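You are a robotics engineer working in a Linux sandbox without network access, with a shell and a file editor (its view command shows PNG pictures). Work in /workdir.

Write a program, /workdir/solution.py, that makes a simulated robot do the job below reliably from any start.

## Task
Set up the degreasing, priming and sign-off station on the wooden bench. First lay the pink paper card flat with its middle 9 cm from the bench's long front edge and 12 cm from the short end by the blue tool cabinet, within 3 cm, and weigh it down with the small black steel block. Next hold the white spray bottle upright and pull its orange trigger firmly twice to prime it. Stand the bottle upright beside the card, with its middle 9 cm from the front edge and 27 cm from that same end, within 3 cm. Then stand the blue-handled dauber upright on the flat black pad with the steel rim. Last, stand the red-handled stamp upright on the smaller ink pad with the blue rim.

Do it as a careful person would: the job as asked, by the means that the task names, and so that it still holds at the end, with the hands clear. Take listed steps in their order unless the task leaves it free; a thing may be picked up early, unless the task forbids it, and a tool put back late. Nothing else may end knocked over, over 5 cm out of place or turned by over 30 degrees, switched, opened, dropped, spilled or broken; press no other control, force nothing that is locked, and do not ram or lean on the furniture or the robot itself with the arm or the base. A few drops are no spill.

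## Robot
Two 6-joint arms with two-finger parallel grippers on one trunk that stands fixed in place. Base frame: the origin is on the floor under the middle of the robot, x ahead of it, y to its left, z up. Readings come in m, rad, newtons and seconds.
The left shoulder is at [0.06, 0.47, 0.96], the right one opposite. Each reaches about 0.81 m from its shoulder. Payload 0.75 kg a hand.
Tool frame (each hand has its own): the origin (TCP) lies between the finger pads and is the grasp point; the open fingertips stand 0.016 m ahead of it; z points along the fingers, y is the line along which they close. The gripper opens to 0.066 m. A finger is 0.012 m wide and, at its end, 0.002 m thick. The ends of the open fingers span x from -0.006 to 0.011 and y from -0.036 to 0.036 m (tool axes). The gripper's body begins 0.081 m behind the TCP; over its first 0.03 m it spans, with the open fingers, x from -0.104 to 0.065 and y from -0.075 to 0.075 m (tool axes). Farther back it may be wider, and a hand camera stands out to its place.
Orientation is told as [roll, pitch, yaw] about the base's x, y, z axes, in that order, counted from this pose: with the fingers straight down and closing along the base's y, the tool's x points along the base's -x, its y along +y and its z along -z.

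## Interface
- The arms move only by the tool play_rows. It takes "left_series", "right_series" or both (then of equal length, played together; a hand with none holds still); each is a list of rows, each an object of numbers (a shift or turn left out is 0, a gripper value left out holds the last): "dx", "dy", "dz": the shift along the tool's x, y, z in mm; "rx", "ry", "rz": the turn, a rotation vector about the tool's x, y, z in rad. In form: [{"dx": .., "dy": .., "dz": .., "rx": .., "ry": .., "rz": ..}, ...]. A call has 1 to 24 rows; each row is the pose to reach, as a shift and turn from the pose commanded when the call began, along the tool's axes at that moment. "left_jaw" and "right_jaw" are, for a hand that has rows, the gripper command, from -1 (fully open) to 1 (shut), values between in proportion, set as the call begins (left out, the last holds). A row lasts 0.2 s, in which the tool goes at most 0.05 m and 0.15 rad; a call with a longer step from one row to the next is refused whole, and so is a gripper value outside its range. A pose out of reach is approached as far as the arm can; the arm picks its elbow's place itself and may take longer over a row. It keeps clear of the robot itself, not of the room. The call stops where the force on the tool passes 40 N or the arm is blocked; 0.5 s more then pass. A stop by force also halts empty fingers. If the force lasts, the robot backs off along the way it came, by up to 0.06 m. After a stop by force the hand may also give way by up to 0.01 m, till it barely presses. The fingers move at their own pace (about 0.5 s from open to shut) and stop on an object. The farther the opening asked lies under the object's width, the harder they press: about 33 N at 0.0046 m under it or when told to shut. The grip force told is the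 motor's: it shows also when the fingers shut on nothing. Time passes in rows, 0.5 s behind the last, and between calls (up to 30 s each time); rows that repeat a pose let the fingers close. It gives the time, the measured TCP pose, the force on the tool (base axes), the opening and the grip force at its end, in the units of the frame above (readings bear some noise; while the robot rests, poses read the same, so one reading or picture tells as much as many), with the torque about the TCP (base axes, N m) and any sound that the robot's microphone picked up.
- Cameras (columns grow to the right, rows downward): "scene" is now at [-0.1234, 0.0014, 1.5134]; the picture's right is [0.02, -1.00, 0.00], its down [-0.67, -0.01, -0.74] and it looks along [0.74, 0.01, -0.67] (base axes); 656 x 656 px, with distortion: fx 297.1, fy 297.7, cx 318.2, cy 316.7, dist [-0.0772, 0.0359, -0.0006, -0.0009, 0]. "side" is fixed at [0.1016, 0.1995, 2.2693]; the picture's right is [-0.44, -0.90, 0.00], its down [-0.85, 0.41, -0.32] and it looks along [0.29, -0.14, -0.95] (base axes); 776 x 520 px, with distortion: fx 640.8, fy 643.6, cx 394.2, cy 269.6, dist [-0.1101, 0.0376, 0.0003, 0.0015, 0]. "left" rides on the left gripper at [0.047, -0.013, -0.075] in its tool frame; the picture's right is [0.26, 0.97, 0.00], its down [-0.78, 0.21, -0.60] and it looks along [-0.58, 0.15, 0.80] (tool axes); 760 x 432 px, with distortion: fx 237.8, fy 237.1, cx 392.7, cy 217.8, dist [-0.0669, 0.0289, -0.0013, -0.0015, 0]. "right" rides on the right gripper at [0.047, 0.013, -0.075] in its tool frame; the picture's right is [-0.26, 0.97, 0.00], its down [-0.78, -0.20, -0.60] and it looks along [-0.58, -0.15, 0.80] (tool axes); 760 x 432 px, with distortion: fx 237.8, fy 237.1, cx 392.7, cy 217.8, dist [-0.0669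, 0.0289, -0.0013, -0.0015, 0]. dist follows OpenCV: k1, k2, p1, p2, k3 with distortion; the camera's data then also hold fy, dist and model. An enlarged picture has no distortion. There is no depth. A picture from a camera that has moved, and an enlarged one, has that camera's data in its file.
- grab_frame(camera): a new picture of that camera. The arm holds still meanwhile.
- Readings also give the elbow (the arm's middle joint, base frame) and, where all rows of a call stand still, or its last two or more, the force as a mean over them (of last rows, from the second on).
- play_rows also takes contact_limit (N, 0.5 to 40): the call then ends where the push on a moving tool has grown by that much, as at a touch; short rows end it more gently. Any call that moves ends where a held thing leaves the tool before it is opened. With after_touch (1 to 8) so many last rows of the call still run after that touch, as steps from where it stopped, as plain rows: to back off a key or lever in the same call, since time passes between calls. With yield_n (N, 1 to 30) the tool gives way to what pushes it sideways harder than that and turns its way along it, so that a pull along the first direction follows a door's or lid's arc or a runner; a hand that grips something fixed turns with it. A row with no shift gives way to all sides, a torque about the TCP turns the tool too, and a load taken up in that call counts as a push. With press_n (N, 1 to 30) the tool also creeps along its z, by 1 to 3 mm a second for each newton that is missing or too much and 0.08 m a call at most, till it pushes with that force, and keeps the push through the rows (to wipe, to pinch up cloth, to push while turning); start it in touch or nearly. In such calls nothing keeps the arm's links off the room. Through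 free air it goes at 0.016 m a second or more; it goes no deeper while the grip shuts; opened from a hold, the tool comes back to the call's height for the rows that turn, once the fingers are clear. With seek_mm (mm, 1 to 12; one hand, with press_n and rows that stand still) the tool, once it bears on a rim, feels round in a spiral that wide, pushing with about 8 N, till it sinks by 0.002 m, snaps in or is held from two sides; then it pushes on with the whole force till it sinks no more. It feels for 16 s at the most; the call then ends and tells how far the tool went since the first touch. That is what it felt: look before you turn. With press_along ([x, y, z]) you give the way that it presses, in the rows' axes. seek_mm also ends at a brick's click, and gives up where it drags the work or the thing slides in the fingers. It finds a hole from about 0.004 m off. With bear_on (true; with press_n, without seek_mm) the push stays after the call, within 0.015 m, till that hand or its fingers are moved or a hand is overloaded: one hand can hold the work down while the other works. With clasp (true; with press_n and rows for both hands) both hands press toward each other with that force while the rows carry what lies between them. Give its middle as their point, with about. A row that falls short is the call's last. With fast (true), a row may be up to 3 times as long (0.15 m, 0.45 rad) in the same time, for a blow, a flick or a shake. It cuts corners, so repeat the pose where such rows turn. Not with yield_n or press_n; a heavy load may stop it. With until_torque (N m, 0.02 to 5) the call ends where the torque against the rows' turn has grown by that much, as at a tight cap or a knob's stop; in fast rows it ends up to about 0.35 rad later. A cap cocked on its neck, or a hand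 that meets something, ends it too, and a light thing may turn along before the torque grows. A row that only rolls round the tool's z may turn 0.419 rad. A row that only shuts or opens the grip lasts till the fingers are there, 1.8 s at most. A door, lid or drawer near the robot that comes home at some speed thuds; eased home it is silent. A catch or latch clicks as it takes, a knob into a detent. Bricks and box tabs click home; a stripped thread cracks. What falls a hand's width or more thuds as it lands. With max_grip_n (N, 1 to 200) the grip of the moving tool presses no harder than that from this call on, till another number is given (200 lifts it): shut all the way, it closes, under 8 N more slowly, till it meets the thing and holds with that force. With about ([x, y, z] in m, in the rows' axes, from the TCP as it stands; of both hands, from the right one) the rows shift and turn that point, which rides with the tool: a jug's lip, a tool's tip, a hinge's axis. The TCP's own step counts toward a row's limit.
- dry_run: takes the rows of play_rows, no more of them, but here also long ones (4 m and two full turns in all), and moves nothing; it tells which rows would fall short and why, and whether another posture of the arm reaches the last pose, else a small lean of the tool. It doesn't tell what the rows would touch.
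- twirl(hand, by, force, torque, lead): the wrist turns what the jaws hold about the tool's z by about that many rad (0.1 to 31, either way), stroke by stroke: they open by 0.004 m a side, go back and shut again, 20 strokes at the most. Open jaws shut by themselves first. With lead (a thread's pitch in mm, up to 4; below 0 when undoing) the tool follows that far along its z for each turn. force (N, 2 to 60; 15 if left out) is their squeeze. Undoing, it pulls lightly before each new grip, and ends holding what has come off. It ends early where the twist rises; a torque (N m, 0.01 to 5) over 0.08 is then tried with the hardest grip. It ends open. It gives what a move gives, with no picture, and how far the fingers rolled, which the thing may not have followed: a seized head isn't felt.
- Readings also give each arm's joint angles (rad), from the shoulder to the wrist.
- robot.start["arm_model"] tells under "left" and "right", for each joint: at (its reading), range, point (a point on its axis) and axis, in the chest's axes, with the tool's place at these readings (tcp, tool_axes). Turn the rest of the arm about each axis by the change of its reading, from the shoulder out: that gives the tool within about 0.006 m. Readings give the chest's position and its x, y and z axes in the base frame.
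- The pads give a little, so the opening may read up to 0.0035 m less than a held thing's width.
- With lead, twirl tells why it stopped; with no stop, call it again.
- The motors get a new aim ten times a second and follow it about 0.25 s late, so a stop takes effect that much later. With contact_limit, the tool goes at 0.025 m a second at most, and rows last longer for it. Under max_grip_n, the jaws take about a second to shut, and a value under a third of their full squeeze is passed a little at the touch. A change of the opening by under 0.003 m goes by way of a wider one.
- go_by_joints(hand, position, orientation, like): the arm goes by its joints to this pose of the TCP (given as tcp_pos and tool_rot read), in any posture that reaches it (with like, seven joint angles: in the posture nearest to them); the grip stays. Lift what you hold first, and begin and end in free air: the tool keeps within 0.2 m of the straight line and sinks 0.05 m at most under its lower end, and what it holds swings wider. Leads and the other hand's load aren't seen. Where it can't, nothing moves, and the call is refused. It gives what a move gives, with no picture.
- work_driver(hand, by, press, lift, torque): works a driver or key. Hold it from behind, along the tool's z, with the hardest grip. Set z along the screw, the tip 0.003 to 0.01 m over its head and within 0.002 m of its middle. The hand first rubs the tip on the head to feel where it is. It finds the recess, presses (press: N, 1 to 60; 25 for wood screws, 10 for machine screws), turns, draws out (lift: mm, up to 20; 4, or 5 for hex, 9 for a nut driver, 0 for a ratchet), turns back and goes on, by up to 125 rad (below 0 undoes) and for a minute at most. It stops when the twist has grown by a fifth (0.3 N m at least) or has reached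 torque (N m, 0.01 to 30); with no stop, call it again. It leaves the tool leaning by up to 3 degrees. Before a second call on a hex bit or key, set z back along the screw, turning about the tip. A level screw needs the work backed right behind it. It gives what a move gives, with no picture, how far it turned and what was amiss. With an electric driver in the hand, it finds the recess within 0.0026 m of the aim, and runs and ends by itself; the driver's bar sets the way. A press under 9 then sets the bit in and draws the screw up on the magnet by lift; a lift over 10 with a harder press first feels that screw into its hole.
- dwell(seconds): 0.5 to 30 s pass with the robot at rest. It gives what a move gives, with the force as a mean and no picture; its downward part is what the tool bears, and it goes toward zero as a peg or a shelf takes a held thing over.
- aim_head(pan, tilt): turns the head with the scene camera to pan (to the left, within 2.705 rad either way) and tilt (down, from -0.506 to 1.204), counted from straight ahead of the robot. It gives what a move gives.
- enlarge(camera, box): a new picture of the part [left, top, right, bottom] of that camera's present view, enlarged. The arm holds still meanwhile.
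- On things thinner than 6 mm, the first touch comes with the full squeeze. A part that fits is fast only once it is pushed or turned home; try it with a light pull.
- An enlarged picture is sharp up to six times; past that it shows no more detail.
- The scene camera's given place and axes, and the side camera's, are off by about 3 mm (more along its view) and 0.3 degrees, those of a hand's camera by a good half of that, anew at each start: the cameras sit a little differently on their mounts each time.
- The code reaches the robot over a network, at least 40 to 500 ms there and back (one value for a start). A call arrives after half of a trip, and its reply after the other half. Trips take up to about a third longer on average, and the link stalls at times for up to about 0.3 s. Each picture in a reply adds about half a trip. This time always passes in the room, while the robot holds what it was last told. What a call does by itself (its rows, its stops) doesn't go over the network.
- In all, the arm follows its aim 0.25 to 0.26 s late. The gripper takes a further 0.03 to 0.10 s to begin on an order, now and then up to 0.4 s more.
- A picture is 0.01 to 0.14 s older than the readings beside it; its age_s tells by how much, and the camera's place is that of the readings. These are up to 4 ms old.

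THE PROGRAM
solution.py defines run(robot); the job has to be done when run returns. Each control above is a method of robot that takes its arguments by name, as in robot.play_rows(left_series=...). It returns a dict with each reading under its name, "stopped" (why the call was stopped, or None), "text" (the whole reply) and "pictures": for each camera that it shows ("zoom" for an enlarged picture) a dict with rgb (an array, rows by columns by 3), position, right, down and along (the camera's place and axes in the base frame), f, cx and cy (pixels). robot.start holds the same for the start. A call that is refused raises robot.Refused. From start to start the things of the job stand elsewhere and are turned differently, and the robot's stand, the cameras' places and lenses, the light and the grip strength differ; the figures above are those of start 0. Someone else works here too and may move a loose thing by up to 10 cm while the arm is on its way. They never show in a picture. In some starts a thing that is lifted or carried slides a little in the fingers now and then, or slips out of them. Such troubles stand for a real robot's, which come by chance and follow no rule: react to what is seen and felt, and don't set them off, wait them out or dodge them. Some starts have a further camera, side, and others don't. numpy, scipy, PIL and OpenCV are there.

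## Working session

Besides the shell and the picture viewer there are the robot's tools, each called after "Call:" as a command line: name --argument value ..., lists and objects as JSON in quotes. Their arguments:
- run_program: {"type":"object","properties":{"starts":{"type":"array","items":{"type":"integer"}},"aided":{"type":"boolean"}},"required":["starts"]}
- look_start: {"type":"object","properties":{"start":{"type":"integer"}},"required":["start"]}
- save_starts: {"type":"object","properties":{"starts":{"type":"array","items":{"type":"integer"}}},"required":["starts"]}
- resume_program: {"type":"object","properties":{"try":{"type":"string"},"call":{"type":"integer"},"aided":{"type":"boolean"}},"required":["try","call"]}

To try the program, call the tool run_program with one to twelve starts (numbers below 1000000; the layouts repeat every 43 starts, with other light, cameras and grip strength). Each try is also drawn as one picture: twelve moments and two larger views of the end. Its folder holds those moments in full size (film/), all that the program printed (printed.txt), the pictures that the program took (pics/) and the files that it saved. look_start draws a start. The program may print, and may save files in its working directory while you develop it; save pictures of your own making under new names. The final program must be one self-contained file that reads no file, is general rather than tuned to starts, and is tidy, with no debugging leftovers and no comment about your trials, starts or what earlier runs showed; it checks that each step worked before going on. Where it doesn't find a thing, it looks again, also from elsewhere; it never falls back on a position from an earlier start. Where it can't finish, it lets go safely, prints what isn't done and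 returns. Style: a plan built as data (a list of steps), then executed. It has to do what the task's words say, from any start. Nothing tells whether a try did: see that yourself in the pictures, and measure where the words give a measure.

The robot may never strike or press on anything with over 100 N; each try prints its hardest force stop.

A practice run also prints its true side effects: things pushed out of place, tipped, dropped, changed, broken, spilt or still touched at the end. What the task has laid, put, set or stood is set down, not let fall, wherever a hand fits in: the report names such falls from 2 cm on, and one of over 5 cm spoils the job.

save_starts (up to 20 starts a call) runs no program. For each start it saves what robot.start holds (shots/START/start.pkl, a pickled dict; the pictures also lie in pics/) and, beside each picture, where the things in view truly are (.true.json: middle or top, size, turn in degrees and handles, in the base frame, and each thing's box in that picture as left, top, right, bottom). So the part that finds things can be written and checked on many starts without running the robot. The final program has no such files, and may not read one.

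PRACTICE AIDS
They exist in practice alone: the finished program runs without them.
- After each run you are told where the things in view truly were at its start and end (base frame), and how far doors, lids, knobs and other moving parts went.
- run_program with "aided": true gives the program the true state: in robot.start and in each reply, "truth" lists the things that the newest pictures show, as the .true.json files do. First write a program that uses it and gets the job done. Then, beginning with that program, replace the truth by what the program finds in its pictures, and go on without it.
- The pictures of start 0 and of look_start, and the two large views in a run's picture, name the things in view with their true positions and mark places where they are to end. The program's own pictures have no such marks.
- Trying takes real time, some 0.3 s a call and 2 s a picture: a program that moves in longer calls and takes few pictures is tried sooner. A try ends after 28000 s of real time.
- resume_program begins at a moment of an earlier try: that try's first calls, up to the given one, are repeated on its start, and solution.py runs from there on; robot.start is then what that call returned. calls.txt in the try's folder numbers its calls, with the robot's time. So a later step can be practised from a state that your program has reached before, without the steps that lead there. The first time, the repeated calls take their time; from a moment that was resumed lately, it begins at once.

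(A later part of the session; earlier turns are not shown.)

```bash
cd /workdir; cat dev/p5_room.py
```

```text
# ---------------------------------------------------------------- the room

GOOD_FIT = 0.4
NOTABLE_SHIFT = 0.012
FREE_MARGIN = 0.025
SEEN, HIDDEN, GONE = "seen", "hidden", "gone"


class Room:
    """What is known of the bench and of the things on it, and where that leaves the arms free to go."""

    def __init__(self, robot):
        self.link = Link(robot)
        self.arms = {side: Arm(self.link, side) for side in ("left", "right")}
        self.things = make_things()
        self.head = View(robot.start["pictures"]["scene"])
        self.bench, self.grain = None, None
        self.fixed = [("trunk", Block.spanning(Pose(np.zeros(3)), *TRUNK))]
        self.random = np.random.default_rng(1)
        self.finished, self.given_up, self.setbacks, self.pulls = [], [], Counter(), 0

    def other(self, arm):
        return self.arms["left" if arm.side == "right" else "right"]

    def holder(self, thing):
        return next((arm for arm in self.arms.values() if arm.held is thing), None)

    def known(self, *but):
        """The things whose places are known."""
        return [thing for thing in self.things.values() if thing.pose is not None and thing not in but]

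    def missing(self):
        return [thing for thing in self.things.values() if thing.pose is None]

    def loose(self, *but):
        return [thing for thing in self.known(*but) if not self.holder(thing)]

    def obstacles(self, *but):
        """Names and boxes of all that is in the room, apart from the arms."""
        return self.fixed + [(thing.name, block) for thing in self.known(*but) for block in thing.blocks()]

    # Looking.

    def zoom(self, points):
        """An enlarged picture of these points from the head, with the arms marked as hiding what is behind them."""
        pixels = self.head.project(points)
        half = np.clip(np.ptp(pixels, axis=0).max() / 2, 54, 320)
        middle = np.clip((pixels.min(0) + pixels.max(0)) / 2, half, np.array(self.head.rgb.shape[1::-1]) - half)
        view = self.link.picture("scene", [int(edge) for edge in (*(middle - half), *(middle + half))])
        for arm in self.arms.values():
            self.hide(view, arm)
        if self.bench:
            view.balance_on(self.bench)
        return view

    @staticmethod
    def hide(view, arm):
        middles, radii = arm.spheres(arm.joints, finger_spheres(arm.gap))
        depths = (middles[0] - view.pose.p) @ view.pose.R[:, 2]
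        for pixel, radius, depth in zip(view.project(middles[0]), radii + 0.012, depths):
            if depth > radius:
                cv2.circle(view.hidden, pixel.astype(int).tolist(), int(view.focal[0] * radius / depth), 1, -1)

    def zoom_on_bench(self, start=0.0, end=0.88):
        return self.zoom(self.bench.apply(corners((-0.02, 0.3), (start - 0.01, end), (0.0,))))

    def find_bench(self):
        for pan, tilt in (None, None), (0.0, 0.75), (-0.2, 0.85), (0.2, 0.65):
            if pan is not None:
                self.link.call("aim_head", pan=pan, tilt=tilt)
                self.head = self.link.picture("scene")
            try:
                return find_bench(self.zoom(corners(*WORK_SPACE)))
            except Trouble:
                continue
        raise Trouble("the bench was not found")

    def survey(self):
        """Draws both arms back, then finds the bench, maps its grain and finds the things."""
        for arm in self.arms.values():
            arm.follow([np.r_[arm.joints[0], arm.REST[1:]], arm.REST])
        self.bench = self.find_bench()
        self.fixed += [(name, Block.spanning(self.bench, *ranges)) for name, ranges in FURNISHINGS.items()]
        self.grain = GrainMap(self.bench)
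        self.take_stock()

    def take_stock(self):
        """With the arms drawn back, finds all things anew from the head, and from the hands what it does not show."""
        overview = self.zoom_on_bench()
        close_views = [self.zoom_on_bench(start, start + 0.3) for start in (0.0, 0.29, 0.58)]
        for view in (*close_views, overview):
            self.grain.add(view)
        for thing in self.loose():
            thing.pose = upright([*thing.pose.p[:2], self.support(thing, thing.pose.p)], thing.pose.yaw)
        for thing in [thing for thing in self.loose() if self.recheck(overview, thing) == GONE]:
            thing.pose = None
        for thing in self.missing():
            thing.pose = self.search(overview, thing)
        for view, thing in itertools.product(close_views, self.loose()):
            if view.sample(thing.pose.apply(thing.points)[None])[1].mean() > 0.7:
                self.recheck(view, thing)
        for thing in self.missing():
            self.scout(thing)

    def support(self, thing, place):
        """The height of whatever the thing would stand on at this place."""
        tops = [other.height for other in self.loose(thing)
                if other.flat and not thing.flat and other.blocks()[0].distance(np.r_[place[:2], other.pose.p[2]]) < 1e-3]
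        return self.bench.p[2] + max(tops, default=0.0)

    def search(self, view, thing, least_fit=0.3):
        """The pose at which the picture shows the thing, near its old one if that is known; None if there is none."""
        others, sightings = self.known(thing), []
        for place in spot(view, thing, self.bench, others):
            guess = upright([*place[:2], self.support(thing, place)], 0.0)
            sighting = fit_thing(view, thing, guess, self.bench, others, any_turn=True)
            x, y, _ = self.bench.inverse().apply(sighting.pose.p)
            in_view = sighting.in_view > (0.2 if sighting.fit > 0.6 else 0.3)
            if 0 < x < OVEN_FRONT - 0.015 and y > 0 and in_view and sighting.fit > least_fit:
                sightings.append(sighting)
        return max(sightings, key=lambda sighting: sighting.fit * np.sqrt(sighting.in_view)).pose if sightings else None

    def recheck(self, view, thing, refine=True):
        """Tells whether the thing is SEEN at about its place, HIDDEN, or GONE from there, and puts its place right.

        Without `refine`, its place is changed only if the picture plainly shows another.
        """
        others = self.known(thing)
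        silhouette = Silhouette(view, thing, thing.pose, self.bench, others, slack=0.025)
        expected = silhouette.sighting(thing.pose)
        if expected.in_view < 0.1:
            return HIDDEN
        found = fit_thing(view, thing, thing.pose, self.bench, others)
        shift = length(found.pose.p - thing.pose.p)
        better = silhouette.score(thing.pose) < 0.7 * silhouette.score(found.pose)
        plain = min(expected.in_view, found.in_view) > 0.3
        if plain and found.fit > GOOD_FIT and shift < 0.028:
            notable = shift > NOTABLE_SHIFT or abs(np.sin(found.pose.yaw - thing.pose.yaw)) > 0.5
            if refine or (better and notable and not thing.tall):
                thing.pose = found.pose
            return SEEN
        if (expected.in_view > 0.2 and expected.fit < 0.2) or (plain and (better or found.fit < GOOD_FIT)):
            return GONE
        return SEEN if expected.fit > GOOD_FIT and shift < 0.008 else HIDDEN

    def track_down(self, thing, view=None, needed=True):
        """Checks the thing's place from the head and, if it is not there, looks for it nearby, also in this view."""
        overview = self.zoom_on_bench()
        sight = self.recheck(overview, thing)
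        if sight == SEEN or (sight == HIDDEN and not view):
            return
        pose = self.search(overview, thing, 0.5) or (view and not thing.tall and self.search(view, thing, 0.5))
        if pose:
            thing.pose = pose
        elif needed or sight == GONE:
            thing.pose = None
            raise Trouble(f"the {thing.name} is no longer at its place")

    def look(self, arm):
        return arm.look(self.grain, [hull for thing in self.known() for hull in thing.hulls()])

    def watch(self, arm, target=None, view=None):
        """Looks from the hand at what it holds and at what is near. Tells whether the target was seen.

        Raises Moved if one of the other things has changed its place.
        """
        view = view or self.look(arm)
        if arm.held and not arm.held.tall:
            self.measure_slide(view, arm)
        sight = HIDDEN
        if target:
            sight = self.recheck(view, target)
            if sight == GONE:
                self.track_down(target, view)
        for thing in self.loose(target):
            before = thing.pose.p
            if length(before - view.pose.p) < 0.32 and self.recheck(view, thing, refine=False) == GONE:
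                self.track_down(thing, view, needed=False)
            if length(thing.pose.p - before) > NOTABLE_SHIFT:
                raise Moved(f"the {thing.name} is not where it was")
        return sight == SEEN

    def measure_slide(self, view, arm):
        """Notes how far the held thing has slid down in the fingers."""
        thing, slides = arm.held, np.arange(0, 0.025, 0.002)
        silhouette = Silhouette(view, thing, thing.pose, self.bench, self.known(thing), slack=0.03)
        scores = np.array([silhouette.score(thing.pose.shifted(-UP * slide)) for slide in slides])
        arm.slid = slides[np.argmax(scores >= scores.max() - 0.1 * abs(scores.max()))]

    def take_bearings(self, arm, joints):
        """Finds out where the hand truly is, from places near these joints that show it much of the bench."""
        grain = self.grain.points[::12, ::12][self.grain.known[::12, ::12] > 0]
        view = arm.picture()
        trials = joints + self.random.uniform(-0.5, 0.5, (400, 6))
        trials = trials[(arm.leeway(trials) > 0.08) & (self.clearance(arm, trials, arm.gap) > 0.06)]
        shown = []
        for trial in trials:
            eye = arm.pose_at(trial) * arm.mount
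            shown.append((view.placed(eye).sample(grain[None])[1] & (length(grain - eye.p) < 0.42)).sum())
        for trial in trials[np.argsort(shown)[:-4:-1]]:
            self.travel(arm, trial)
            self.look(arm)
            if arm.strayed < 0.1:
                return
        raise Trouble(f"the {arm.side} hand cannot tell where it is")

    def look_from(self, arm, joints):
        """Goes to these joints and looks from the hand, after taking bearings if need be."""
        for bearings_first in (False, True) if np.isfinite(arm.strayed) else (True,):
            if bearings_first:
                self.take_bearings(arm, joints)
            self.travel(arm, joints)
            view = self.look(arm)
            if arm.strayed < 0.6:
                return view
        raise Trouble(f"the {arm.side} hand cannot tell where it is")

    def scout(self, thing):
        """Looks for a thing that the head does not show from the hands, high over the bench."""
        for along, heading in itertools.product((0.15, 0.4, 0.65), (0.0, 0.7, -0.7)):
            if thing.pose is not None:
                return
            vantage = Pose(self.bench.apply([0.03, along - 0.15 * heading, 0.33]), tool_turn(heading, 0.9, True))
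            arm = min(self.arms.values(), key=lambda arm: length(arm.shoulder - vantage.p))
            joints = arm.trace(vantage, 0.0)
            if joints is not None and self.clearance(arm, joints, OPEN)[0] > FREE_MARGIN:
                arm.set_gap(OPEN)
                self.travel(arm, joints[0])
                thing.pose = self.search(self.look(arm), thing, GOOD_FIT)
                self.park(arm)

    # Keeping clear.

    def clearance(self, arm, joints, gap, near=(), moved=None):
        """How far the arm keeps from everything at each set of joints.

        The fingers may come close to what `near` names. `moved` is a thing that will have left its present place.
        """
        middles, radii = arm.spheres(joints, finger_spheres(gap))
        body = len(radii) - 2 * len(FINGER_SPHERES)
        radii[:body] += 0.003
        clear = np.full(len(middles), np.inf)
        for name, block in self.obstacles(moved, arm.held):
            part = slice(body if name in near else None)
            clear = np.minimum(clear, (block.distance(middles[:, part]) - radii[part]).min(1))
        other = self.other(arm)
        if not other.at_rest:
            theirs, their_radii = other.spheres(other.joints, finger_spheres(other.gap))
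            apart = length(middles[:, :, None] - theirs[0]) - radii[:, None] - their_radii
            clear = np.minimum(clear, apart.min((1, 2)))
        return clear

    def route(self, arm, goal):
        """A free way for the empty hand to these joints, found by growing a tree from each end."""
        start, weights = arm.joints, np.array([0.5, 0.5, 0.4, 0.15, 0.2, 0.08])
        ends = np.array([start, goal])
        end_clearances = np.minimum(self.clearance(arm, ends, arm.gap) - 0.003, FREE_MARGIN)

        def is_free(a, b):
            path = np.linspace(a, b, int(length((b - a) * weights) / 0.012) + 2)
            from_ends = length((path[:, None] - ends) * weights)
            needed = np.minimum((end_clearances + 0.15 * from_ends).min(1), FREE_MARGIN)
            return (self.clearance(arm, path, arm.gap) > needed).all()

        def branch(tree, index):
            return [] if index is None else branch(tree, tree[index][1]) + [tree[index][0]]

        def nearest(tree, joints):
            return int(np.argmin([length((node - joints) * weights) for node, _ in tree]))

        trees, path = ([(start, None)], [(goal, None)]), [start, goal] if is_free(start, goal) else None
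        for count in range(0 if path else 600):
            tree, far_tree = trees[count % 2], trees[1 - count % 2]
            aim = np.clip(ends[self.random.integers(2)] + self.random.normal(size=6) * [0.4, 0.5, 0.4, 0.7, 0.5, 0.7],
                          arm.LOW + 0.1, arm.HIGH - 0.1)
            index = nearest(tree, aim)
            stride = aim - tree[index][0]
            node = tree[index][0] + stride * min(1.0, self.random.uniform(0.04, 0.25) / length(stride * weights))
            if is_free(tree[index][0], node):
                tree.append((node, index))
                far_index = nearest(far_tree, node)
                if is_free(node, far_tree[far_index][0]):
                    path = branch(tree, len(tree) - 1) + branch(far_tree, far_index)[::-1]
                    path = path[::-1] if count % 2 else path
                    break
        if path is None:
            raise Trouble(f"no free way was found for the {arm.side} arm")
        path = np.vstack([np.linspace(a, b, 8) for a, b in zip(path, path[1:])])
        for _ in range(40 if len(path) > 8 else 0):
            i, j = np.sort(self.random.choice(len(path), 2, replace=False))
            if is_free(path[i], path[j]):
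                path[i:j + 1] = np.linspace(path[i], path[j], j - i + 1)
        return path[1:]

    def travel(self, arm, goal):
        if np.abs(arm.joints - goal).max() > 0.06:
            arm.follow(self.route(arm, goal))

    def park(self, arm):
        self.travel(arm, arm.REST)
```

```bash
cd /workdir; cat dev/p6_handle.py
```

```text
# ---------------------------------------------------------------- planning a move

STAND_OFF = Pose(np.array([0.0, 0.0, -0.06]))
DRAW_BACK = Pose(np.array([0.0, 0.0, -0.045]))
SLIDE_ALLOWANCE = 0.012
DRAG_PRESS = 6.0
UNDERFOOT = ("bench", "card")
ALL_ROUND = tuple(range(0, 360, 10))
DETOURS = 0, 0.015, -0.015, 0.03, -0.03, 0.06, -0.06, 0.1, -0.1


@dataclass
class Hold:
    """How a thing is held, and how high over the bench it is carried.

    The fingers meet it at `height` over one of the `spots` of its foot, with the TCP `depth` short of that point.
    They come from one of the `headings` and `tilts`, in degrees. `weight` is given for a thing that bends the arm.
    """
    height: float
    depth: float
    width: float
    tilts: tuple
    headings: tuple
    lifts: tuple = (0.026, 0.045, 0.017)
    cameras_on_top: tuple = (False, True)
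    spots: tuple = ((0.0, 0.0),)
    weight: float = 0.0

    def grips(self):
        """A stack of poses of the tool in the thing's frame."""
        turns = [tool_turn(np.radians(heading), np.radians(tilt), on_top)
                 for heading, tilt, on_top in itertools.product(self.headings, self.tilts, self.cameras_on_top)]
        return stack([Pose(np.array([*spot, self.height]) - axes @ self.contact, axes)
                      for axes in turns for spot in self.spots])

    @property
    def contact(self):
        return np.array([FINGERTIP[0], 0.0, self.depth])

    @property
    def opening(self):
        return min(self.width + 0.028, OPEN)

    @property
    def release(self):
        return min(self.width + 0.018, OPEN)


HOLDS = {
    "block": Hold(0.015, 0.006, 0.03, (0, 15, 30, 45), (0, 180)),
    "ink pad": Hold(0.008, 0.011, 0.06, (0, 15, 30, 38), (0, 180), spots=((0, 0), (-0.02, 0), (0.02, 0))),
    "stamp": Hold(0.066, 0.002, 0.026, (15, 30, 38, 45, 52, 60, 66, 75), ALL_ROUND),
    "dauber": Hold(0.062, 0.002, 0.022, (15, 30, 45, 60), ALL_ROUND),
    "bottle": Hold(0.194, 0.004, 0.027, (80, 90), (-30, -20, -10, 0, 10, 20, 30, 172, 180, 188), (0.024, 0.045),
                   (True,), weight=6.0),
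}
# How a flat thing is dragged under the fingertips.
DRAGS = {
    "card": Hold(0.001, 0.016, 0.004, (30,), ALL_ROUND, (0.0,), (False,), ((0, 0), (0, -0.016), (0, 0.016))),
    "ink pad": Hold(0.013, 0.016, 0.004, (30, 43), ALL_ROUND, (0.0,), spots=((0, 0), (-0.02, 0), (0.02, 0))),
}


@dataclass
class Move:
    """Which arm takes a thing in which grip, where it is to be left, and its poses on the way to above there."""
    arm: Arm
    hold: Hold
    grip: Pose
    goal: Pose
    way: Pose = None


def comfort(room, arm, tools, gap, back=STAND_OFF, near=(), moved=None, weight=0.0):
    """How well the arm can work at each of a stack of tool poses, about 1 at best; minus infinity where it cannot."""
    keys = np.c_[tools.p, tools.R[:, 0], tools.R[:, 2]].round(4) + 0.0
    _, distinct, copies = np.unique(keys, axis=0, return_index=True, return_inverse=True)
    tools = tools[distinct]
    at, before = arm.joints_for(tools), arm.joints_for(tools * back)
    looking_down = -tools.R[:, 2] @ arm.mount.R[:, 2]
    leeway = np.minimum(arm.leeway(at), arm.leeway(before))
    able = (leeway > 0.03) & (np.abs(at - before).max(1) < 1.0) & (looking_down > 0.2)
    clear = np.zeros(len(at))
    if able.any():
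        clear[able] = np.minimum(room.clearance(arm, at[able], gap, (*near, *UNDERFOOT), moved),
                                 room.clearance(arm, before[able], gap, near, moved))
    strain = ramp(at[:, 2], 1.2, 0.7) * (0.1 + 0.2 * weight)
    score = 0.5 * ramp(clear, 0, 0.03) + 0.25 * ramp(leeway, 0, 0.3) + 0.25 * ramp(looking_down, 0.2, 0.85) - strain
    return np.where(clear > 0.003, score, -np.inf)[copies.ravel()]


def keeps_clear(clearances, margin):
    """Whether a way with these clearances keeps its margin, as far as its two ends allow."""
    widening = 0.001 * np.arange(len(clearances)) - 0.002
    needed = np.minimum(clearances[0] + widening, (clearances[-1] + widening)[::-1])
    return (clearances > np.minimum(needed, margin)).all()


def elbow_room(room, thing, pose):
    """How far the thing at this pose is from the others that stand as high, and from the furnishings."""
    others = [other.foot() for other in room.known(thing)
              if other.name not in UNDERFOOT and other.pose.p[2] + other.height > pose.p[2] + 0.003]
    others += [block for name, block in room.fixed if name in ("oven", "jug", "cup")]
    return min(thing.foot(pose).spacing(other) for other in others)


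def headroom(room, thing, pose):
    """How far the thing keeps from the furnishings while it is lowered to this pose."""
    skin = pose.apply(np.vstack([thing.skin, thing.skin + UP * 0.026]))
    return min(block.distance(skin).min() for name, block in room.fixed if name not in UNDERFOOT)


def free_ways(room, thing, goal, lift):
    """Stacks of poses that take the thing at this height over the bench to above the goal, touching nothing."""
    level = max(max(room.support(thing, thing.pose.p), goal.p[2]) + min(lift, 0.026), room.bench.p[2] + lift)
    first, last = (upright([*pose.p[:2], level], pose.yaw) for pose in (thing.pose, goal))
    blocks = [block for name, block in room.obstacles(thing) if name not in UNDERFOOT]
    half_way = first.nudged(first.twist_to(last) / 2)
    aside = unit(np.cross(UP, last.p - first.p + [1e-6, 0, 0]))
    ways = []
    for detour in DETOURS:
        via = half_way.shifted(aside * detour)
        if not detour or room.bench.inverse().apply(via.p)[:2].min() > 0.035:
            poses = stack([*between(first, via, 0.008), *between(via, last, 0.008)[1:]])
            skin = (poses[:, None] * Pose(thing.skin - UP * np.clip(lift - 0.014, 0.0, SLIDE_ALLOWANCE))).p
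            close = [block for block in blocks if block.distance(poses.p).min() < thing.radius + thing.height + 0.02]
            clearances = np.min([block.distance(skin).min(1) for block in close] + [np.ones(len(skin))], axis=0)
            if keeps_clear(clearances, 0.006 if lift == 0 else 0.012):
                ways.append(poses)
    return ways


def path_along(room, thing, move, way):
    """The joints with which the move's arm takes the thing along this way; None if it cannot."""
    arm, hold = move.arm, move.hold
    tools = way * move.grip
    if hold.weight:
        wanted, tools = tools[-1], arm.outward(tools, arm.joints_for(thing.pose * move.grip)[0, 1])
        if length(tools[-1].p - wanted.p) > 0.006:
            return None
    path = arm.trace(tools, 0.0)
    if path is None:
        return None
    clearances = room.clearance(arm, path, hold.width, UNDERFOOT, thing)
    return path if clearances.min() > 0 and keeps_clear(clearances, 0.012) else None


def rated_moves(room, thing, arm, hold, grips, goals):
    """(score, number of the goal, Move) for all grips and goals at which this arm can take and leave the thing."""
    places = stack([goal for goal, _ in goals])
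    taking = (np.ones(1) if arm.held is thing else
              comfort(room, arm, thing.pose * grips, hold.opening, near=[thing.name], weight=hold.weight))
    grips, taking = grips[np.isfinite(taking)], taking[np.isfinite(taking)]
    if not len(taking):
        return []
    off_centre = length((grips * Pose(hold.contact)).p[:, :2])
    taking = taking - 3 * off_centre + room.random.normal(size=len(taking)) * min(0.08 * room.setbacks.total(), 0.2)
    goal_index, grip_index = np.indices((len(goals), len(taking))).reshape(2, -1)
    tools = places[goal_index] * grips[grip_index]
    leaving = comfort(room, arm, tools, hold.release, DRAW_BACK, moved=thing, weight=hold.weight)
    swing = np.abs(arm.joints_for(tools) - arm.joints_for(thing.pose * grips)[grip_index]).max(1)
    scores = (np.minimum(leaving, taking[grip_index]) + (leaving + taking[grip_index]) / 2 - 0.06 * swing
              + np.array([liking for _, liking in goals])[goal_index])
    return [(scores[n], goal_index[n], Move(arm, hold, grips[grip_index[n]], places[goal_index[n]]))
            for n in np.flatnonzero(np.isfinite(scores) & (swing < 2.6))]


def choose_move(room, thing, goals, holds=HOLDS, arms=None, grips=None):
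    """The best way to take the thing to one of the goals, which are (pose, liking) pairs."""
    hold, holder = holds[thing.name], room.holder(thing)
    arms, grips = ([holder], holder.grip[None]) if holder else (arms or room.arms.values(), grips or hold.grips())
    goals = [(goal, liking + 80 * min(space - 0.015, 0.0)) for goal, liking in goals
             if elbow_room(room, thing, goal) > 0.004 and (space := headroom(room, thing, goal)) > 0.005]
    choices = sorted((choice for arm in arms if goals for choice in rated_moves(room, thing, arm, hold, grips, goals)),
                     key=lambda choice: -choice[0])
    ranks = np.unique(np.geomspace(1, len(choices), 70).round().astype(int)) if choices else []
    for lift in hold.lifts:
        ways = {}
        for _, number, move in (choices[rank - 1] for rank in ranks):
            if number not in ways:
                ways[number] = free_ways(room, thing, move.goal, lift)
            move.way = next((way for way in ways[number] if path_along(room, thing, move, way) is not None), None)
            if move.way:
                return move
    raise NoWay(f"no way was found to move the {thing.name}")


def goals_about(place, yaws, shifts=(), cost=12.0):
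    """Goals at this place and at these distances round it, liked the less the farther off they are."""
    offsets = [np.zeros(3)] + [turn(UP * angle)[:, 0] * shift for shift in shifts for angle in np.arange(8) * np.pi / 4]
    return [(upright(place + offset, yaw), -cost * length(offset)) for offset in offsets for yaw in yaws]


# ---------------------------------------------------------------- picking up and setting down

def reach_for(room, thing, move, clear_by=0.0):
    """Brings the open hand to its grip in stages, and looks before each."""
    arm, gap, planned = move.arm, move.hold.opening, thing.pose
    room.park(room.other(arm))
    far = arm.joints_for(stack([thing.pose * move.grip * Pose(STAND_OFF.p * share) for share in (2.0, 1.5, 1.0)]))
    usable = (arm.leeway(far) > 0) & (np.abs(far - far[-1]).max(1) < 1.0)
    if abs(arm.gap - gap) > 0.004:
        arm.set_gap(gap)
    view = room.look_from(arm, far[np.argmax(np.minimum(room.clearance(arm, far, gap), 0.04) * usable)])
    for share, within, blocked_at in (0.9, 0.007, 0.03), (0.35, 0.0025, 0.02), (clear_by, 0.002, 0.008):
        if thing.tall and share > 0.3:
            room.track_down(thing)
        seen, view = room.watch(arm, thing, view), None
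        change = planned.twist_to(thing.pose)
        if length(change[:3]) > 0.015 or length(change[3:]) > 0.35:
            raise Moved(f"the {thing.name} is not where it was")
        if not seen and not thing.tall and share > 0.3:
            raise Trouble(f"the {arm.side} hand does not see the {thing.name}")
        arm.settle(thing.pose * move.grip * Pose(STAND_OFF.p * share), within * np.array([1, 1, 1.6]), blocked_at)


def pick_up(room, thing, move):
    """Grips the thing and lifts it to the height of its way."""
    arm, hold = move.arm, move.hold
    reach_for(room, thing, move)
    thing.home = thing.home or thing.pose
    arm.set_gap(0.0)
    if abs(arm.gap - hold.width) > 0.008:
        arm.set_gap(hold.opening)
        raise Trouble(f"the grip on the {thing.name} failed")
    in_hand = arm.pose.inverse() * thing.pose
    arm.grip = in_hand.shifted([0, -in_hand.apply(UP * hold.height)[1], 0]).inverse()
    arm.held, arm.held_gap, arm.slid = thing, arm.gap, 0.0
    lifted = between(arm.pose, arm.pose.shifted(UP * (move.way.p[0, 2] - thing.pose.p[2])))
    if hold.weight:
        arm.follow(arm.joints_for(arm.outward(lifted, arm.joints[1])), 0.04, sag=arm.sag + arm.bearing(hold.weight))
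    else:
        arm.move(lifted[-1])


def carry(room, thing, move):
    """Takes the thing along its way, after picking it up if need be. A light one goes in stretches, with looks between."""
    arm = move.arm
    if arm.held is not thing:
        pick_up(room, thing, move)
    if move.hold.weight:
        return arm.follow(arm.joints_for(arm.outward(move.way * arm.grip, arm.joints[1])), 0.1)
    count = len(move.way.p)
    for stretch in np.array_split(np.arange(count), count // 10 + 1):
        room.watch(arm)
        poses = move.way[stretch].shifted(UP * arm.slid)
        path = arm.trace(poses * arm.grip, leeway=-0.08)
        if path is None or room.clearance(arm, path, arm.gap, UNDERFOOT).min() < -0.005:
            raise Trouble(f"the {arm.side} arm cannot take the {thing.name} any farther")
        shortfall = poses.p[0, 2] - thing.pose.p[2]
        if shortfall > 0.006:
            arm.move(arm.pose.shifted(UP * shortfall))
        arm.follow(path, 0.1)
    room.watch(arm)


def set_down(room, arm, goal=None):
    """Lowers the held thing until it stands, at the goal or else right below, then lets go and draws back."""
    thing, hold = arm.held, HOLDS[arm.held.name]
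    if goal is None:
        goal = upright([*thing.pose.p[:2], room.support(thing, thing.pose.p)], thing.pose.yaw)
    else:
        arm.settle(goal.shifted(UP * (0.014 + arm.slid)) * arm.grip, np.array([0.0025, 0.0025, 0.01]))
    sag = arm.sag - arm.bearing(hold.weight)
    for aim in np.arange(arm.slid - 0.005, -0.018, -0.006):
        arm.move(goal.shifted(UP * aim) * arm.grip, 0.025, sag=sag)
        height = thing.pose.p[2] - goal.p[2]
        if height - aim > (0.002 if height < 0.004 else 0.012):
            break
    if height - aim > 0.01:
        arm.move(arm.pose, sag=sag)
    thing.pose, arm.held = upright([*thing.pose.p[:2], goal.p[2]], thing.pose.yaw), None
    arm.set_gap(hold.release)
    arm.move(arm.pose * DRAW_BACK, sag=sag)
    if thing.tall:
        room.track_down(thing)
    elif not room.watch(arm, thing):
        room.park(arm)
        room.take_stock()


def shift(room, thing, move):
    carry(room, thing, move)
    set_down(room, move.arm, None if move.hold.weight else move.goal)


def drag(room, thing, move):
    """Slides a flat thing over the bench under two fingertips, and looks and corrects until it is at the goal."""
    reach_for(room, thing, move, clear_by=0.2)
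    arm, unloaded = move.arm, move.arm.sag
    arm.move(thing.pose * move.grip, 0.02, sag=unloaded - arm.bearing(DRAG_PRESS))
    try:
        for _ in range(4):
            move.grip = thing.pose.inverse() * arm.pose
            on_top = (np.abs(move.grip.apply(FINGERTIP)) < thing.foot().half - 0.004)[:2].all()
            if length(thing.pose.p - move.goal.p) < 0.004 or not on_top:
                break
            ways = free_ways(room, thing, upright(move.goal.p, thing.pose.yaw), 0.0)
            path = next((path for way in ways if (path := path_along(room, thing, move, way)) is not None), None)
            if path is None:
                break
            arm.follow(path, 0.05)
            thing.pose = upright([*(arm.pose * move.grip.inverse()).p[:2], thing.pose.p[2]], thing.pose.yaw)
            if not room.watch(arm, thing):
                break
    finally:
        arm.move(arm.pose.shifted(UP * 0.004), sag=unloaded)
        arm.move(arm.pose.shifted(UP * 0.045))
    if not room.watch(arm, thing):
        raise Trouble(f"the {thing.name} is not to be seen")


def way_aside(room, thing, kept_free=(), holds=HOLDS):
    """The move to a near and roomy spot where the thing can be gripped again, clear of the card and of these boxes."""
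    spots = level_grid(room.bench, np.arange(0.04, 0.29, 0.02), np.arange(0.04, 0.8, 0.02)).reshape(-1, 3)
    kept_free = [*kept_free, *(other.foot() for other in room.known(thing) if other.name == "card")]
    angles, goals = (0.0, -0.5, 0.5) if holds is HOLDS else (0.0,), []
    for place, angle in itertools.product(spots[length(spots - thing.pose.p) < 0.3], angles):
        goal = upright(place, thing.pose.yaw + angle)
        spacing = min([elbow_room(room, thing, goal), *map(thing.foot(goal).spacing, kept_free)])
        if spacing > 0.015 and room.bench.inverse().apply(goal.apply(thing.points))[:, :2].min() > 0.012:
            stretch = max(min(length(place - arm.shoulder) for arm in room.arms.values()), 0.55)
            effort = length(place - thing.pose.p) + stretch + 0.03 * abs(angle)
            goals.append((goal, 15 * min(spacing, 0.04) - 3 * effort))
    grips, gap = HOLDS[thing.name].grips(), HOLDS[thing.name].opening
    in_reach = ((goal, liking) for goal, liking in sorted(goals, key=lambda goal: -goal[1])
                if any(comfort(room, arm, goal * grips, gap, moved=thing).max() > 0 for arm in room.arms.values()))
    while batch := list(itertools.islice(in_reach, 40)):
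        with suppress(NoWay):
            return choose_move(room, thing, batch, holds)
    raise NoWay(f"no spot was found to set the {thing.name} aside")


def make_way(room, thing, choose, *spared):
    """The move that `choose()` finds for the thing, after as few others as it takes have been set aside."""
    movable = [other for other in room.loose(thing, *spared, *room.finished)
               if other.name in ("stamp", "dauber", "block", "ink pad") and length(other.pose.p - thing.pose.p) < 0.4]
    counts = range(1 if room.holder(thing) else 4)
    for blockers in (some for count in counts for some in itertools.combinations(movable, count)):
        poses = [blocker.pose for blocker in blockers]
        try:
            for blocker in blockers:
                blocker.pose = None
            move = choose()
        except NoWay:
            continue
        finally:
            for blocker, pose in zip(blockers, poses):
                blocker.pose = pose
        kept_free = [*map(thing.foot, move.way[::3]), thing.foot(move.goal), *kept_for_later(room)]
        for blocker in blockers:
            shift(room, blocker, way_aside(room, blocker, kept_free))
        return choose() if blockers else move
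    raise NoWay(f"no way was found to move the {thing.name}")


def kept_for_later(room):
    """Boxes round the bottle's way to its place and round the ink pad's own place."""
    bottle, pad = room.things["bottle"], room.things["ink pad"]
    goal = upright(room.bench.apply([*BOTTLE_PLACE, 0]), bottle.pose.yaw)
    return [bottle.foot(pose) for pose in between(bottle.pose, goal, 0.04)] + [pad.foot(pad.home)]
```

```bash
cd /workdir; cat dev/p7_steps.py; cat dev/lib.py dev/dbg.py dev/ed.py
```

```text
# ---------------------------------------------------------------- the steps

CARD_PLACE = (0.09, 0.12)
BOTTLE_PLACE = (0.09, 0.27)
TRIGGER = np.array([0.044, 0.0, 0.208])
PULL_DEPTH = 0.043
# How far a push on the trigger swings the held bottle's foot toward its nozzle.
SWING = 0.008


def is_at(room, thing, place, within=0.027):
    return not room.holder(thing) and length(room.bench.inverse().apply(thing.pose.p)[:2] - place) < within


def slide_to(room, card, place):
    """Slides the card to the place, as clear of the ink pad's own place as can be."""
    pad, middle = room.things["ink pad"], room.bench.apply([*place, 0])
    pad_place = pad.foot(pad.home)

    def choose():
        goals = [(goal, liking + 25 * min(card.foot(goal).spacing(pad_place), 0.0))
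                 for goal, liking in goals_about(middle, [card.pose.yaw], (0.009, 0.017))]
        return choose_move(room, card, goals, DRAGS)

    for thing in room.loose(card):
        if not thing.flat and not thing.tall and card.foot().spacing(thing.foot()) < -0.01:
            shift(room, thing, way_aside(room, thing, [card.foot(upright(middle, card.pose.yaw))]))
    drag(room, card, make_way(room, card, choose))


def is_home(room, thing):
    if thing.home is None:
        return True
    angle = (thing.pose.yaw - thing.home.yaw + thing.symmetry / 2) % thing.symmetry - thing.symmetry / 2
    return not room.holder(thing) and length((thing.pose.p - thing.home.p)[:2]) < 0.046 and abs(angle) < 0.47


def put_back(room, thing):
    """Puts a thing that was set aside back near where it stood, as clear of the card as can be.

    If it cannot be gripped where it lies, it is first dragged to where it can.
    """
    card, bottle = room.things["card"], room.things["bottle"]
    bottle_place = bottle.foot(upright(room.bench.apply([*BOTTLE_PLACE, 0]), bottle.pose.yaw))
    goals = goals_about(thing.home.p, thing.home.yaw + np.array([-0.36, -0.18, 0, 0.18, 0.36]), (0.02, 0.03, 0.04), 5.0)
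    goals = [(goal, liking + 40 * min(thing.foot(goal).spacing(card.foot()), 0.004)
              + 10 * min(thing.foot(goal).spacing(bottle_place), 0.0)) for goal, liking in goals]
    try:
        shift(room, thing, make_way(room, thing, lambda: choose_move(room, thing, goals)))
    except NoWay:
        if any(arm.held for arm in room.arms.values()):
            raise
        drag(room, thing, way_aside(room, thing, holds=DRAGS))
    if is_home(room, thing):
        thing.home = None


def stands_on(room, thing, base):
    x, y, z = base.pose.inverse().apply(thing.pose.p)
    half_x, half_y, _ = base.foot().half
    return not room.holder(thing) and abs(x) < half_x - 0.022 and abs(y) < half_y - 0.016 and z > base.height - 0.003


def stand_on(room, thing, base):
    """Stands the thing near the middle of the base: lengthwise on a pad, and clear of the ink pad on the card."""
    def choose():
        middle, yaws = base.pose.apply(UP * base.height), base.pose.yaw + np.radians(ALL_ROUND)
        if base.name == "card":
            pad = room.things["ink pad"]
            goals = [(goal, liking + 30 * min(thing.foot(goal).spacing(pad.foot(pad.home)), 0.02))
                     for goal, liking in goals_about(middle, yaws[::3], (0.008, 0.016))]
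        else:
            goals = [(goal, liking - 0.4 * np.sin(goal.yaw - base.pose.yaw) ** 2)
                     for goal, liking in goals_about(middle, yaws, (0.009,), 40.0)]
        return choose_move(room, thing, goals)

    shift(room, thing, make_way(room, thing, choose, base))


def bottle_goals(room, bottle, place, short_by=0.0):
    """Goals at the place and, liked far less, on the way there, from where the other hand can go on."""
    place = room.bench.apply([*place, 0]) - short_by * bottle.pose.R[:, 0] * [1, 1, 0]
    yaws = bottle.pose.yaw + np.radians(np.arange(-50, 51, 10))
    goals = goals_about(place, yaws, (0.014,))
    for share in np.linspace(0.2, 1.0, 5):
        stop = place + share * (bottle.pose.p - place) * [1, 1, 0]
        goals += [(goal, -0.9 - 3 * length(stop - place)) for goal, _ in goals_about(stop, yaws)]
    return goals


def trigger_touch(bottle_pose):
    """The pose of a shut hand whose fingertips touch the trigger from the front."""
    return bottle_pose * Pose(TRIGGER, tool_turn(np.pi, np.radians(85), True)) * Pose(-FINGERTIP)


def sight_trigger(room, view, bottle):
    """Puts the held bottle's place right, sideways, in height and in turn, by its orange parts as seen from the front."""
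    orange = Thing("spray head", [part for part in bottle.parts if part[0] == "orange"], bottle.boxes, bottle.mark)
    silhouette = Silhouette(view, orange, bottle.pose, room.bench)
    sideways = bottle.pose.R[:, 1]
    twists = np.array([[*sideways, 0, 0, 0], [*UP, 0, 0, 0], [*(-20 * TRIGGER[0] * sideways), *(20 * UP)]]) * 0.001
    pose = silhouette.climb(bottle.pose, twists, (6, 3, 1, 0.5), 0.025)[1]
    if silhouette.sighting(pose).fit < GOOD_FIT:
        raise Trouble("the trigger is not to be seen")
    holder = room.holder(bottle)
    bottle.pose, holder.grip = pose, pose.inverse() * holder.pose


def is_primed(room, bottle, pulls, place):
    return room.pulls >= pulls


def prime(room, bottle, pulls, place):
    """One hand holds the bottle up by its neck, over its place; the other presses the trigger home."""
    def choose():
        grips, goals = HOLDS["bottle"].grips(), bottle_goals(room, bottle, place, SWING)
        from_behind = grips[grips.R[:, 0, 2] > 0]
        touches = trigger_touch(stack([goal for goal, _ in goals]).shifted(UP * 0.02))
        holder = room.holder(bottle) or min(room.arms.values(), key=lambda arm: arm.shoulder @ bottle.pose.R[:, 0])
        eases = comfort(room, room.other(holder), touches, OPEN, moved=bottle)
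        goals = [(goal, liking + ease) for (goal, liking), ease in zip(goals, eases) if np.isfinite(ease)]
        return choose_move(room, bottle, goals, arms=[holder], grips=from_behind)

    move = make_way(room, bottle, choose)
    carry(room, bottle, move)
    hand = room.other(move.arm)

    def short_of_trigger(distance):
        return trigger_touch(bottle.pose) * Pose(-UP * distance)

    hand.set_gap(OPEN)
    room.look_from(hand, hand.joints_for(short_of_trigger(0.075))[0])
    hand.settle(short_of_trigger(0.04), 0.006)
    sight_trigger(room, room.look(hand), bottle)
    hand.set_gap(0.004)
    depth = PULL_DEPTH
    for _ in range(pulls + 3):
        if room.pulls >= pulls:
            break
        for distance in 0.025, 0.012:
            hand.settle(short_of_trigger(distance), 0.003)
            sight_trigger(room, hand.picture(), bottle)
        clicks, sag, ready = room.link.clicks, hand.sag, short_of_trigger(0.025)
        hand.play(hand.line_to(short_of_trigger(-depth).shifted(UP * -0.003)), 0.08)
        hand.move(ready, sag=sag)
        room.pulls += room.link.clicks > clicks
        depth += 0.005 * (room.link.clicks == clicks)
        move.arm.track_load()
    hand.move(short_of_trigger(0.06))
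    room.park(hand)


def stand_at(room, bottle, place):
    """Stands the bottle at the place. If the hand that holds it cannot reach that far, the other one takes over."""
    if room.holder(bottle):
        set_down(room, room.holder(bottle))
    if not is_at(room, bottle, place, within=0.022):
        shift(room, bottle, make_way(room, bottle, lambda: choose_move(room, bottle, bottle_goals(room, bottle, place))))


@dataclass
class Step:
    """`do` and `check` are called with the room, the things that `names` lists, and `details`.

    The later steps do not build on a step that is a `tidying`, so they go on if it has to be given up.
    """
    words: str
    do: callable
    check: callable
    names: tuple
    details: tuple = ()
    tidying: bool = False


PLAN = [
    Step("lay the card at its place", slide_to, is_at, ("card",), (CARD_PLACE,)),
    Step("weigh the card down with the block", stand_on, stands_on, ("block", "card")),
    Step("put the ink pad back, if it was in the way", put_back, is_home, ("ink pad",), tidying=True),
    Step("hold the bottle upright and pull its trigger twice", prime, is_primed, ("bottle",), (2, BOTTLE_PLACE)),
    Step("stand the bottle beside the card", stand_at, is_at, ("bottle",), (BOTTLE_PLACE,)),
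    Step("stand the dauber on the primer pad", stand_on, stands_on, ("dauber", "primer pad")),
    Step("stand the stamp on the ink pad", stand_on, stands_on, ("stamp", "ink pad")),
]


# ---------------------------------------------------------------- carrying out the plan

ROUNDS = 40
SAME_SETBACKS = 4


def clear_hands(room):
    """Sets down whatever is held, and draws both arms back."""
    for arm in sorted(room.arms.values(), key=lambda arm: bool(arm.held)):
        thing = arm.held
        if thing:
            on_bench = upright([*thing.pose.p[:2], room.bench.p[2]], thing.pose.yaw)
            try:
                aside = None if elbow_room(room, thing, on_bench) > 0.002 else way_aside(room, thing)
            except NoWay:
                aside = None
            if aside:
                shift(room, thing, aside)
            else:
                set_down(room, arm)
        cramped = room.clearance(arm, arm.joints, arm.gap)[0] < 0.012 or (room.missing() and not arm.at_rest)
        if cramped and arm.trace(arm.pose * STAND_OFF) is not None:
            arm.move(arm.pose * STAND_OFF)
        room.park(arm)


def is_done(room, step):
    things = [room.things[name] for name in step.names]
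    return all(thing.pose for thing in things) and step.check(room, *things, *step.details)


def next_step(room):
    """The first step whose check fails. The things of the steps before it are then left alone."""
    done = list(itertools.takewhile(lambda step: step in room.given_up or is_done(room, step), PLAN))
    room.finished = [room.things[step.names[0]] for step in done]
    return PLAN[len(done)] if len(done) < len(PLAN) else None


def carry_out_plan(room):
    """Works on the first step that is not done, round by round, until a last look at everything finds none.

    After a setback, the hands are cleared and everything is looked at anew.
    """
    in_doubt = False
    for _ in range(ROUNDS):
        step = None
        try:
            if in_doubt or not next_step(room):
                clear_hands(room)
                room.take_stock()
                in_doubt = False
            if room.missing():
                raise Trouble(f"the {room.missing()[0].name} was not found")
            step = next_step(room)
            if not step:
                return
            things = [room.things[name] for name in step.names]
            if any(arm.held not in (None, things[0]) for arm in room.arms.values()):
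                clear_hands(room)
            step.do(room, *things, *step.details)
        except Moved as news:
            print(f"Planning anew: {news}.")
        except Trouble as trouble:
            print(f"Setback: {trouble}.")
            room.setbacks[str(trouble)] += 1
            in_doubt = True
            if room.setbacks[str(trouble)] >= SAME_SETBACKS:
                if not (step and step.tidying):
                    break
                room.given_up.append(step)
    raise Trouble("there were too many setbacks")


def run(robot):
    room = Room(robot)
    try:
        room.survey()
        carry_out_plan(room)
    except Trouble as trouble:
        print(f"Stopping: {trouble}.")
        for _ in range(3):
            try:
                clear_hands(room)
                break
            except Trouble as further:
                print(f"While clearing the hands: {further}.")
    undone = [step.words for step in PLAN if not is_done(room, step)]
    print("Not done: " + "; ".join(undone) + "." if undone else "All steps are done.")
import glob,pickle,json,sys,time
for _f in sorted(glob.glob('/workdir/dev/p[0-9]_*.py')): exec(compile(open(_f).read(),_f,'exec'))
np.set_printoptions(suppress=True,linewidth=200,legacy="1.25")
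def read_pose(r,h): return Pose(np.array(r[h+'_tcp_pos']),Rotation.from_euler('xyz',r[h+'_tool_rot']).as_matrix()@FINGERS_DOWN)

def load_pic(path):
    j=json.load(open(path+'.json')); j['rgb']=cv2.imread(path+'.png')[...,::-1].copy(); return View(j)
class _R: pass
def fake_room(s):
    r=_R(); r.start=pickle.load(open(f'/workdir/shots/{s%43}/start.pkl','rb')); return Room(r)
def overlay(v,th,pose,bench,size=220,others=()):
    s=Silhouette(v,th,pose,bench,others,slack=0.015)
    im=np.clip(s.colours[...,::-1]*300,0,255).astype(np.uint8).copy(); L=s.labels(pose)
    e=(L!=np.roll(L,1,0))|(L!=np.roll(L,1,1)); im[e]=(0,255,0); im[~s.seen]//=2; im=im[::-1,::-1]
    k=size/max(im.shape); im=cv2.resize(im,None,fx=k,fy=k); o=np.zeros((size,size,3),np.uint8); o[:im.shape[0],:im.shape[1]]=im[:size,:size]
    return o
def load_look(f):
    d=pickle.load(open(f,'rb')); v=View.__new__(View); v.__dict__.update(d['view']); v.pose=Pose(*v.pose); d['view']=v
    d['tool']=Pose(*d['tool']); d['bench']=Pose(*d['bench']); d['grip']=d['grip'] and Pose(*d['grip']); d['things']={n:Pose(*p) for n,p in d['things'].items()}
    return d


import pickle, traceback, time as _time, functools
np.set_printoptions(suppress=True, linewidth=200, precision=3, legacy="1.25")
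_NM={'index card':'card','setting block':'block','spray bottle':'bottle','primer dauber':'dauber','rubber stamp':'stamp','ink pad':'ink pad','primer pad':'primer pad'}
_G={'n':0,'truth':{},'room':None,'pic':0}
_F=open('trace.txt','w')
def note(*a): print(f"[{_G['n']}]",*a,file=_F,flush=True)
def mm(v): return (np.array(v)*1000).round(1)
_call=Link.call
def _dcall(self,control,**k):
    _G['n']+=1
    r=_call(self,control,**k); _G['last']=r
    for t in r.get('truth') or []:
        if t['name'] in _NM: _G['truth'][_NM[t['name']]]=t
    if control in('play_rows','dwell'):
        h='left' if 'left_series' in k else 'right'
        extra={a:b for a,b in r.items() if not a.startswith(('left','right','chest','head')) and a not in('text','time','pictures','truth','stopped','stops so far')}
        o={a:(np.round(b,2) if not isinstance(b,bool) else b) for a,b in k.items() if 'series' not in a}
        note(control[:4],h[0],len(k.get(h+'_series',[])),o or '','t',r['time'],'F',r[h+'_force'],'gap',r[h+'_finger_gap'],r[h+'_grasp_force'],r['stopped'] or '',extra or '')
    return r
Link.call=_dcall
_play=Arm.play
def _dplay(self,path,*a,**k):
    r=_play(self,path,*a,**k); e=self.pose_at(np.array(path)[-1]).twist_to(self.pose)
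    note('   at',mm(self.pose.p-[0,0,.9]),'miss',mm(e[:3]),np.degrees(e[3:]).round(1),'dq',mm(self.joints-np.array(path)[-1]).round(0),'lead',mm(self.command-self.joints+self.error[:6]).round(0))
    return r
Arm.play=_dplay
_look=Arm.look
def _dlook(self,*a):
    p=self.pose; t=_time.process_time(); v=_look(self,*a); e=p.twist_to(self.pose); _G['pic']+=1
    note('look',self.side,'UNMATCHED' if self.strayed>1e-4 else '', 'fix',mm(e[:3]),np.degrees(e[3:]).round(1),'err',mm(self.error).round(0),round(_time.process_time()-t,1))
    if v is not None and _G['room']:
        rm=_G['room']
        pickle.dump(dict(view=v.__dict__|{'pose':(v.pose.p,v.pose.R)},side=self.side,tool=(self.pose.p,self.pose.R),gap=self.gap,held=self.held and self.held.name,grip=self.grip and (self.grip.p,self.grip.R),bench=(rm.bench.p,rm.bench.R),things={n:(t.pose.p,t.pose.R) for n,t in rm.things.items() if t.pose},truth=dict(_G['truth'])),open(f"look{_G['n']:03d}.pkl",'wb'))
    return v
Arm.look=_dlook
_recheck=Room.recheck
def _drecheck(self,view,thing,refine=True):
    b=thing.pose; r=_recheck(self,view,thing,refine); t=_G['truth'].get(thing.name); head=view.pose.p[2]>1.45
    e=mm(thing.pose.p-t['centre'])[:2] if t else None
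    if (refine and not head) or r==GONE or length(thing.pose.p-b.p)>0.006 or (t and length(e)>16 and r==SEEN):
        s=_G.get('s'); note('  head' if head else '  hand',thing.name,r,s and (round(s.fit,2),round(s.in_view,2)),'moved',mm(thing.pose.p-b.p)[:2],round(np.degrees(b.twist_to(thing.pose)[5])),'true',e)
    return r
Room.recheck=_drecheck
_fit=fit_thing
def fit_thing(*a,**k):
    _G['s']=_fit(*a,**k); return _G['s']
_search=Room.search
def _dsearch(self,view,thing,*a):
    p=_search(self,view,thing,*a); t=_G['truth'].get(thing.name)
    if _G['n']>8 or p is None or (t and length(p.p[:2]-t['centre'][:2])>0.015): note('  search',thing.name,'head' if view.pose.p[2]>1.45 else 'hand',p and mm(p.p),'true',t and (mm(t['centre']),t.get('tilt')))
    return p
Room.search=_dsearch
_slide=Room.measure_slide
def _dslide(self,view,arm):
    _slide(self,view,arm); t=_G['truth'].get(arm.held.name)
    note('  slid',mm(arm.slid),'z',mm(arm.held.pose.p[2]-.9),'true',t and (mm(t['foot_top_z'][0]-.9),t['tilt'],mm(arm.held.pose.p-t['centre'])[:2]))
Room.measure_slide=_dslide
_init=Room.__init__
def _dinit(self,robot):
    _init(self,robot); _G['room']=self
    for t in robot.start.get('truth') or []:
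        if t['name'] in _NM: _G['truth'][_NM[t['name']]]=t
Room.__init__=_dinit
_choose=choose_move
def choose_move(room,thing,*a,**k):
    t=_time.process_time(); _G['quiet']=True
    try: m=_choose(room,thing,*a,**k)
    except Trouble: note('choose',thing.name,'NONE',[n for n,x in room.things.items() if x.pose is None],round(_time.process_time()-t,1)); raise
    finally: _G['quiet']=False
    z=(thing.pose*m.grip).R
    note('choose',thing.name,m.arm.side,'head',round(np.degrees(np.arctan2(z[1,2],z[0,2]))),'tilt',round(np.degrees(np.arccos(min(1,-z[2,2])))),'top',z[2,0]>0,'turn',round(np.degrees(thing.pose.twist_to(m.goal)[5])),'goal',mm(room.bench.inverse().apply(m.goal.p)),'lift',mm(m.way.p[-1,2]-m.goal.p[2]),round(_time.process_time()-t,1))
    return m
_tinit=Trouble.__init__
def _dt(self,*a):
    _tinit(self,*a)
    if not _G.get('quiet'): note('TROUBLE',*a)
Trouble.__init__=_dt

def _wrap(step):
    do=step.do
    def f(room,*a):
        note('STEP',step.words); do(room,*a)
        note('DONE',is_done(room,step),{n:(t.pose and mm(room.bench.inverse().apply(t.pose.p))[:2].round().tolist()) for n,t in room.things.items() if n in step.names})
    step.do=f
for _s in PLAN: _wrap(_s)
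_sight=sight_trigger
def sight_trigger(room,view,bottle):
    b=bottle.pose; _sight(room,view,bottle); note('  trigger moved',mm(bottle.pose.p-b.p),'z',mm(bottle.pose.p[2]-.9),[(t.get('tilt'),t.get('now'),t.get('foot_top_z')) for t in _G['last'].get('truth') or [] if 'bottle' in t['name']])
_run=run
def run(robot):
    try: _run(robot)
    except Exception: note(traceback.format_exc()); raise
def sub(f,a,b):
    f='/workdir/dev/'+f; s=open(f).read(); assert s.count(a)==1,(f,s.count(a),a); open(f,'w').write(s.replace(a,b))
def between_marks(f,start,end,new):
    f='/workdir/dev/'+f; s=open(f).read(); assert s.count(start)==1,(f,start); i=s.index(start); j=s.index(end,i+len(start)) if end else len(s)
    open(f,'w').write(s[:i]+new+s[j:])
```

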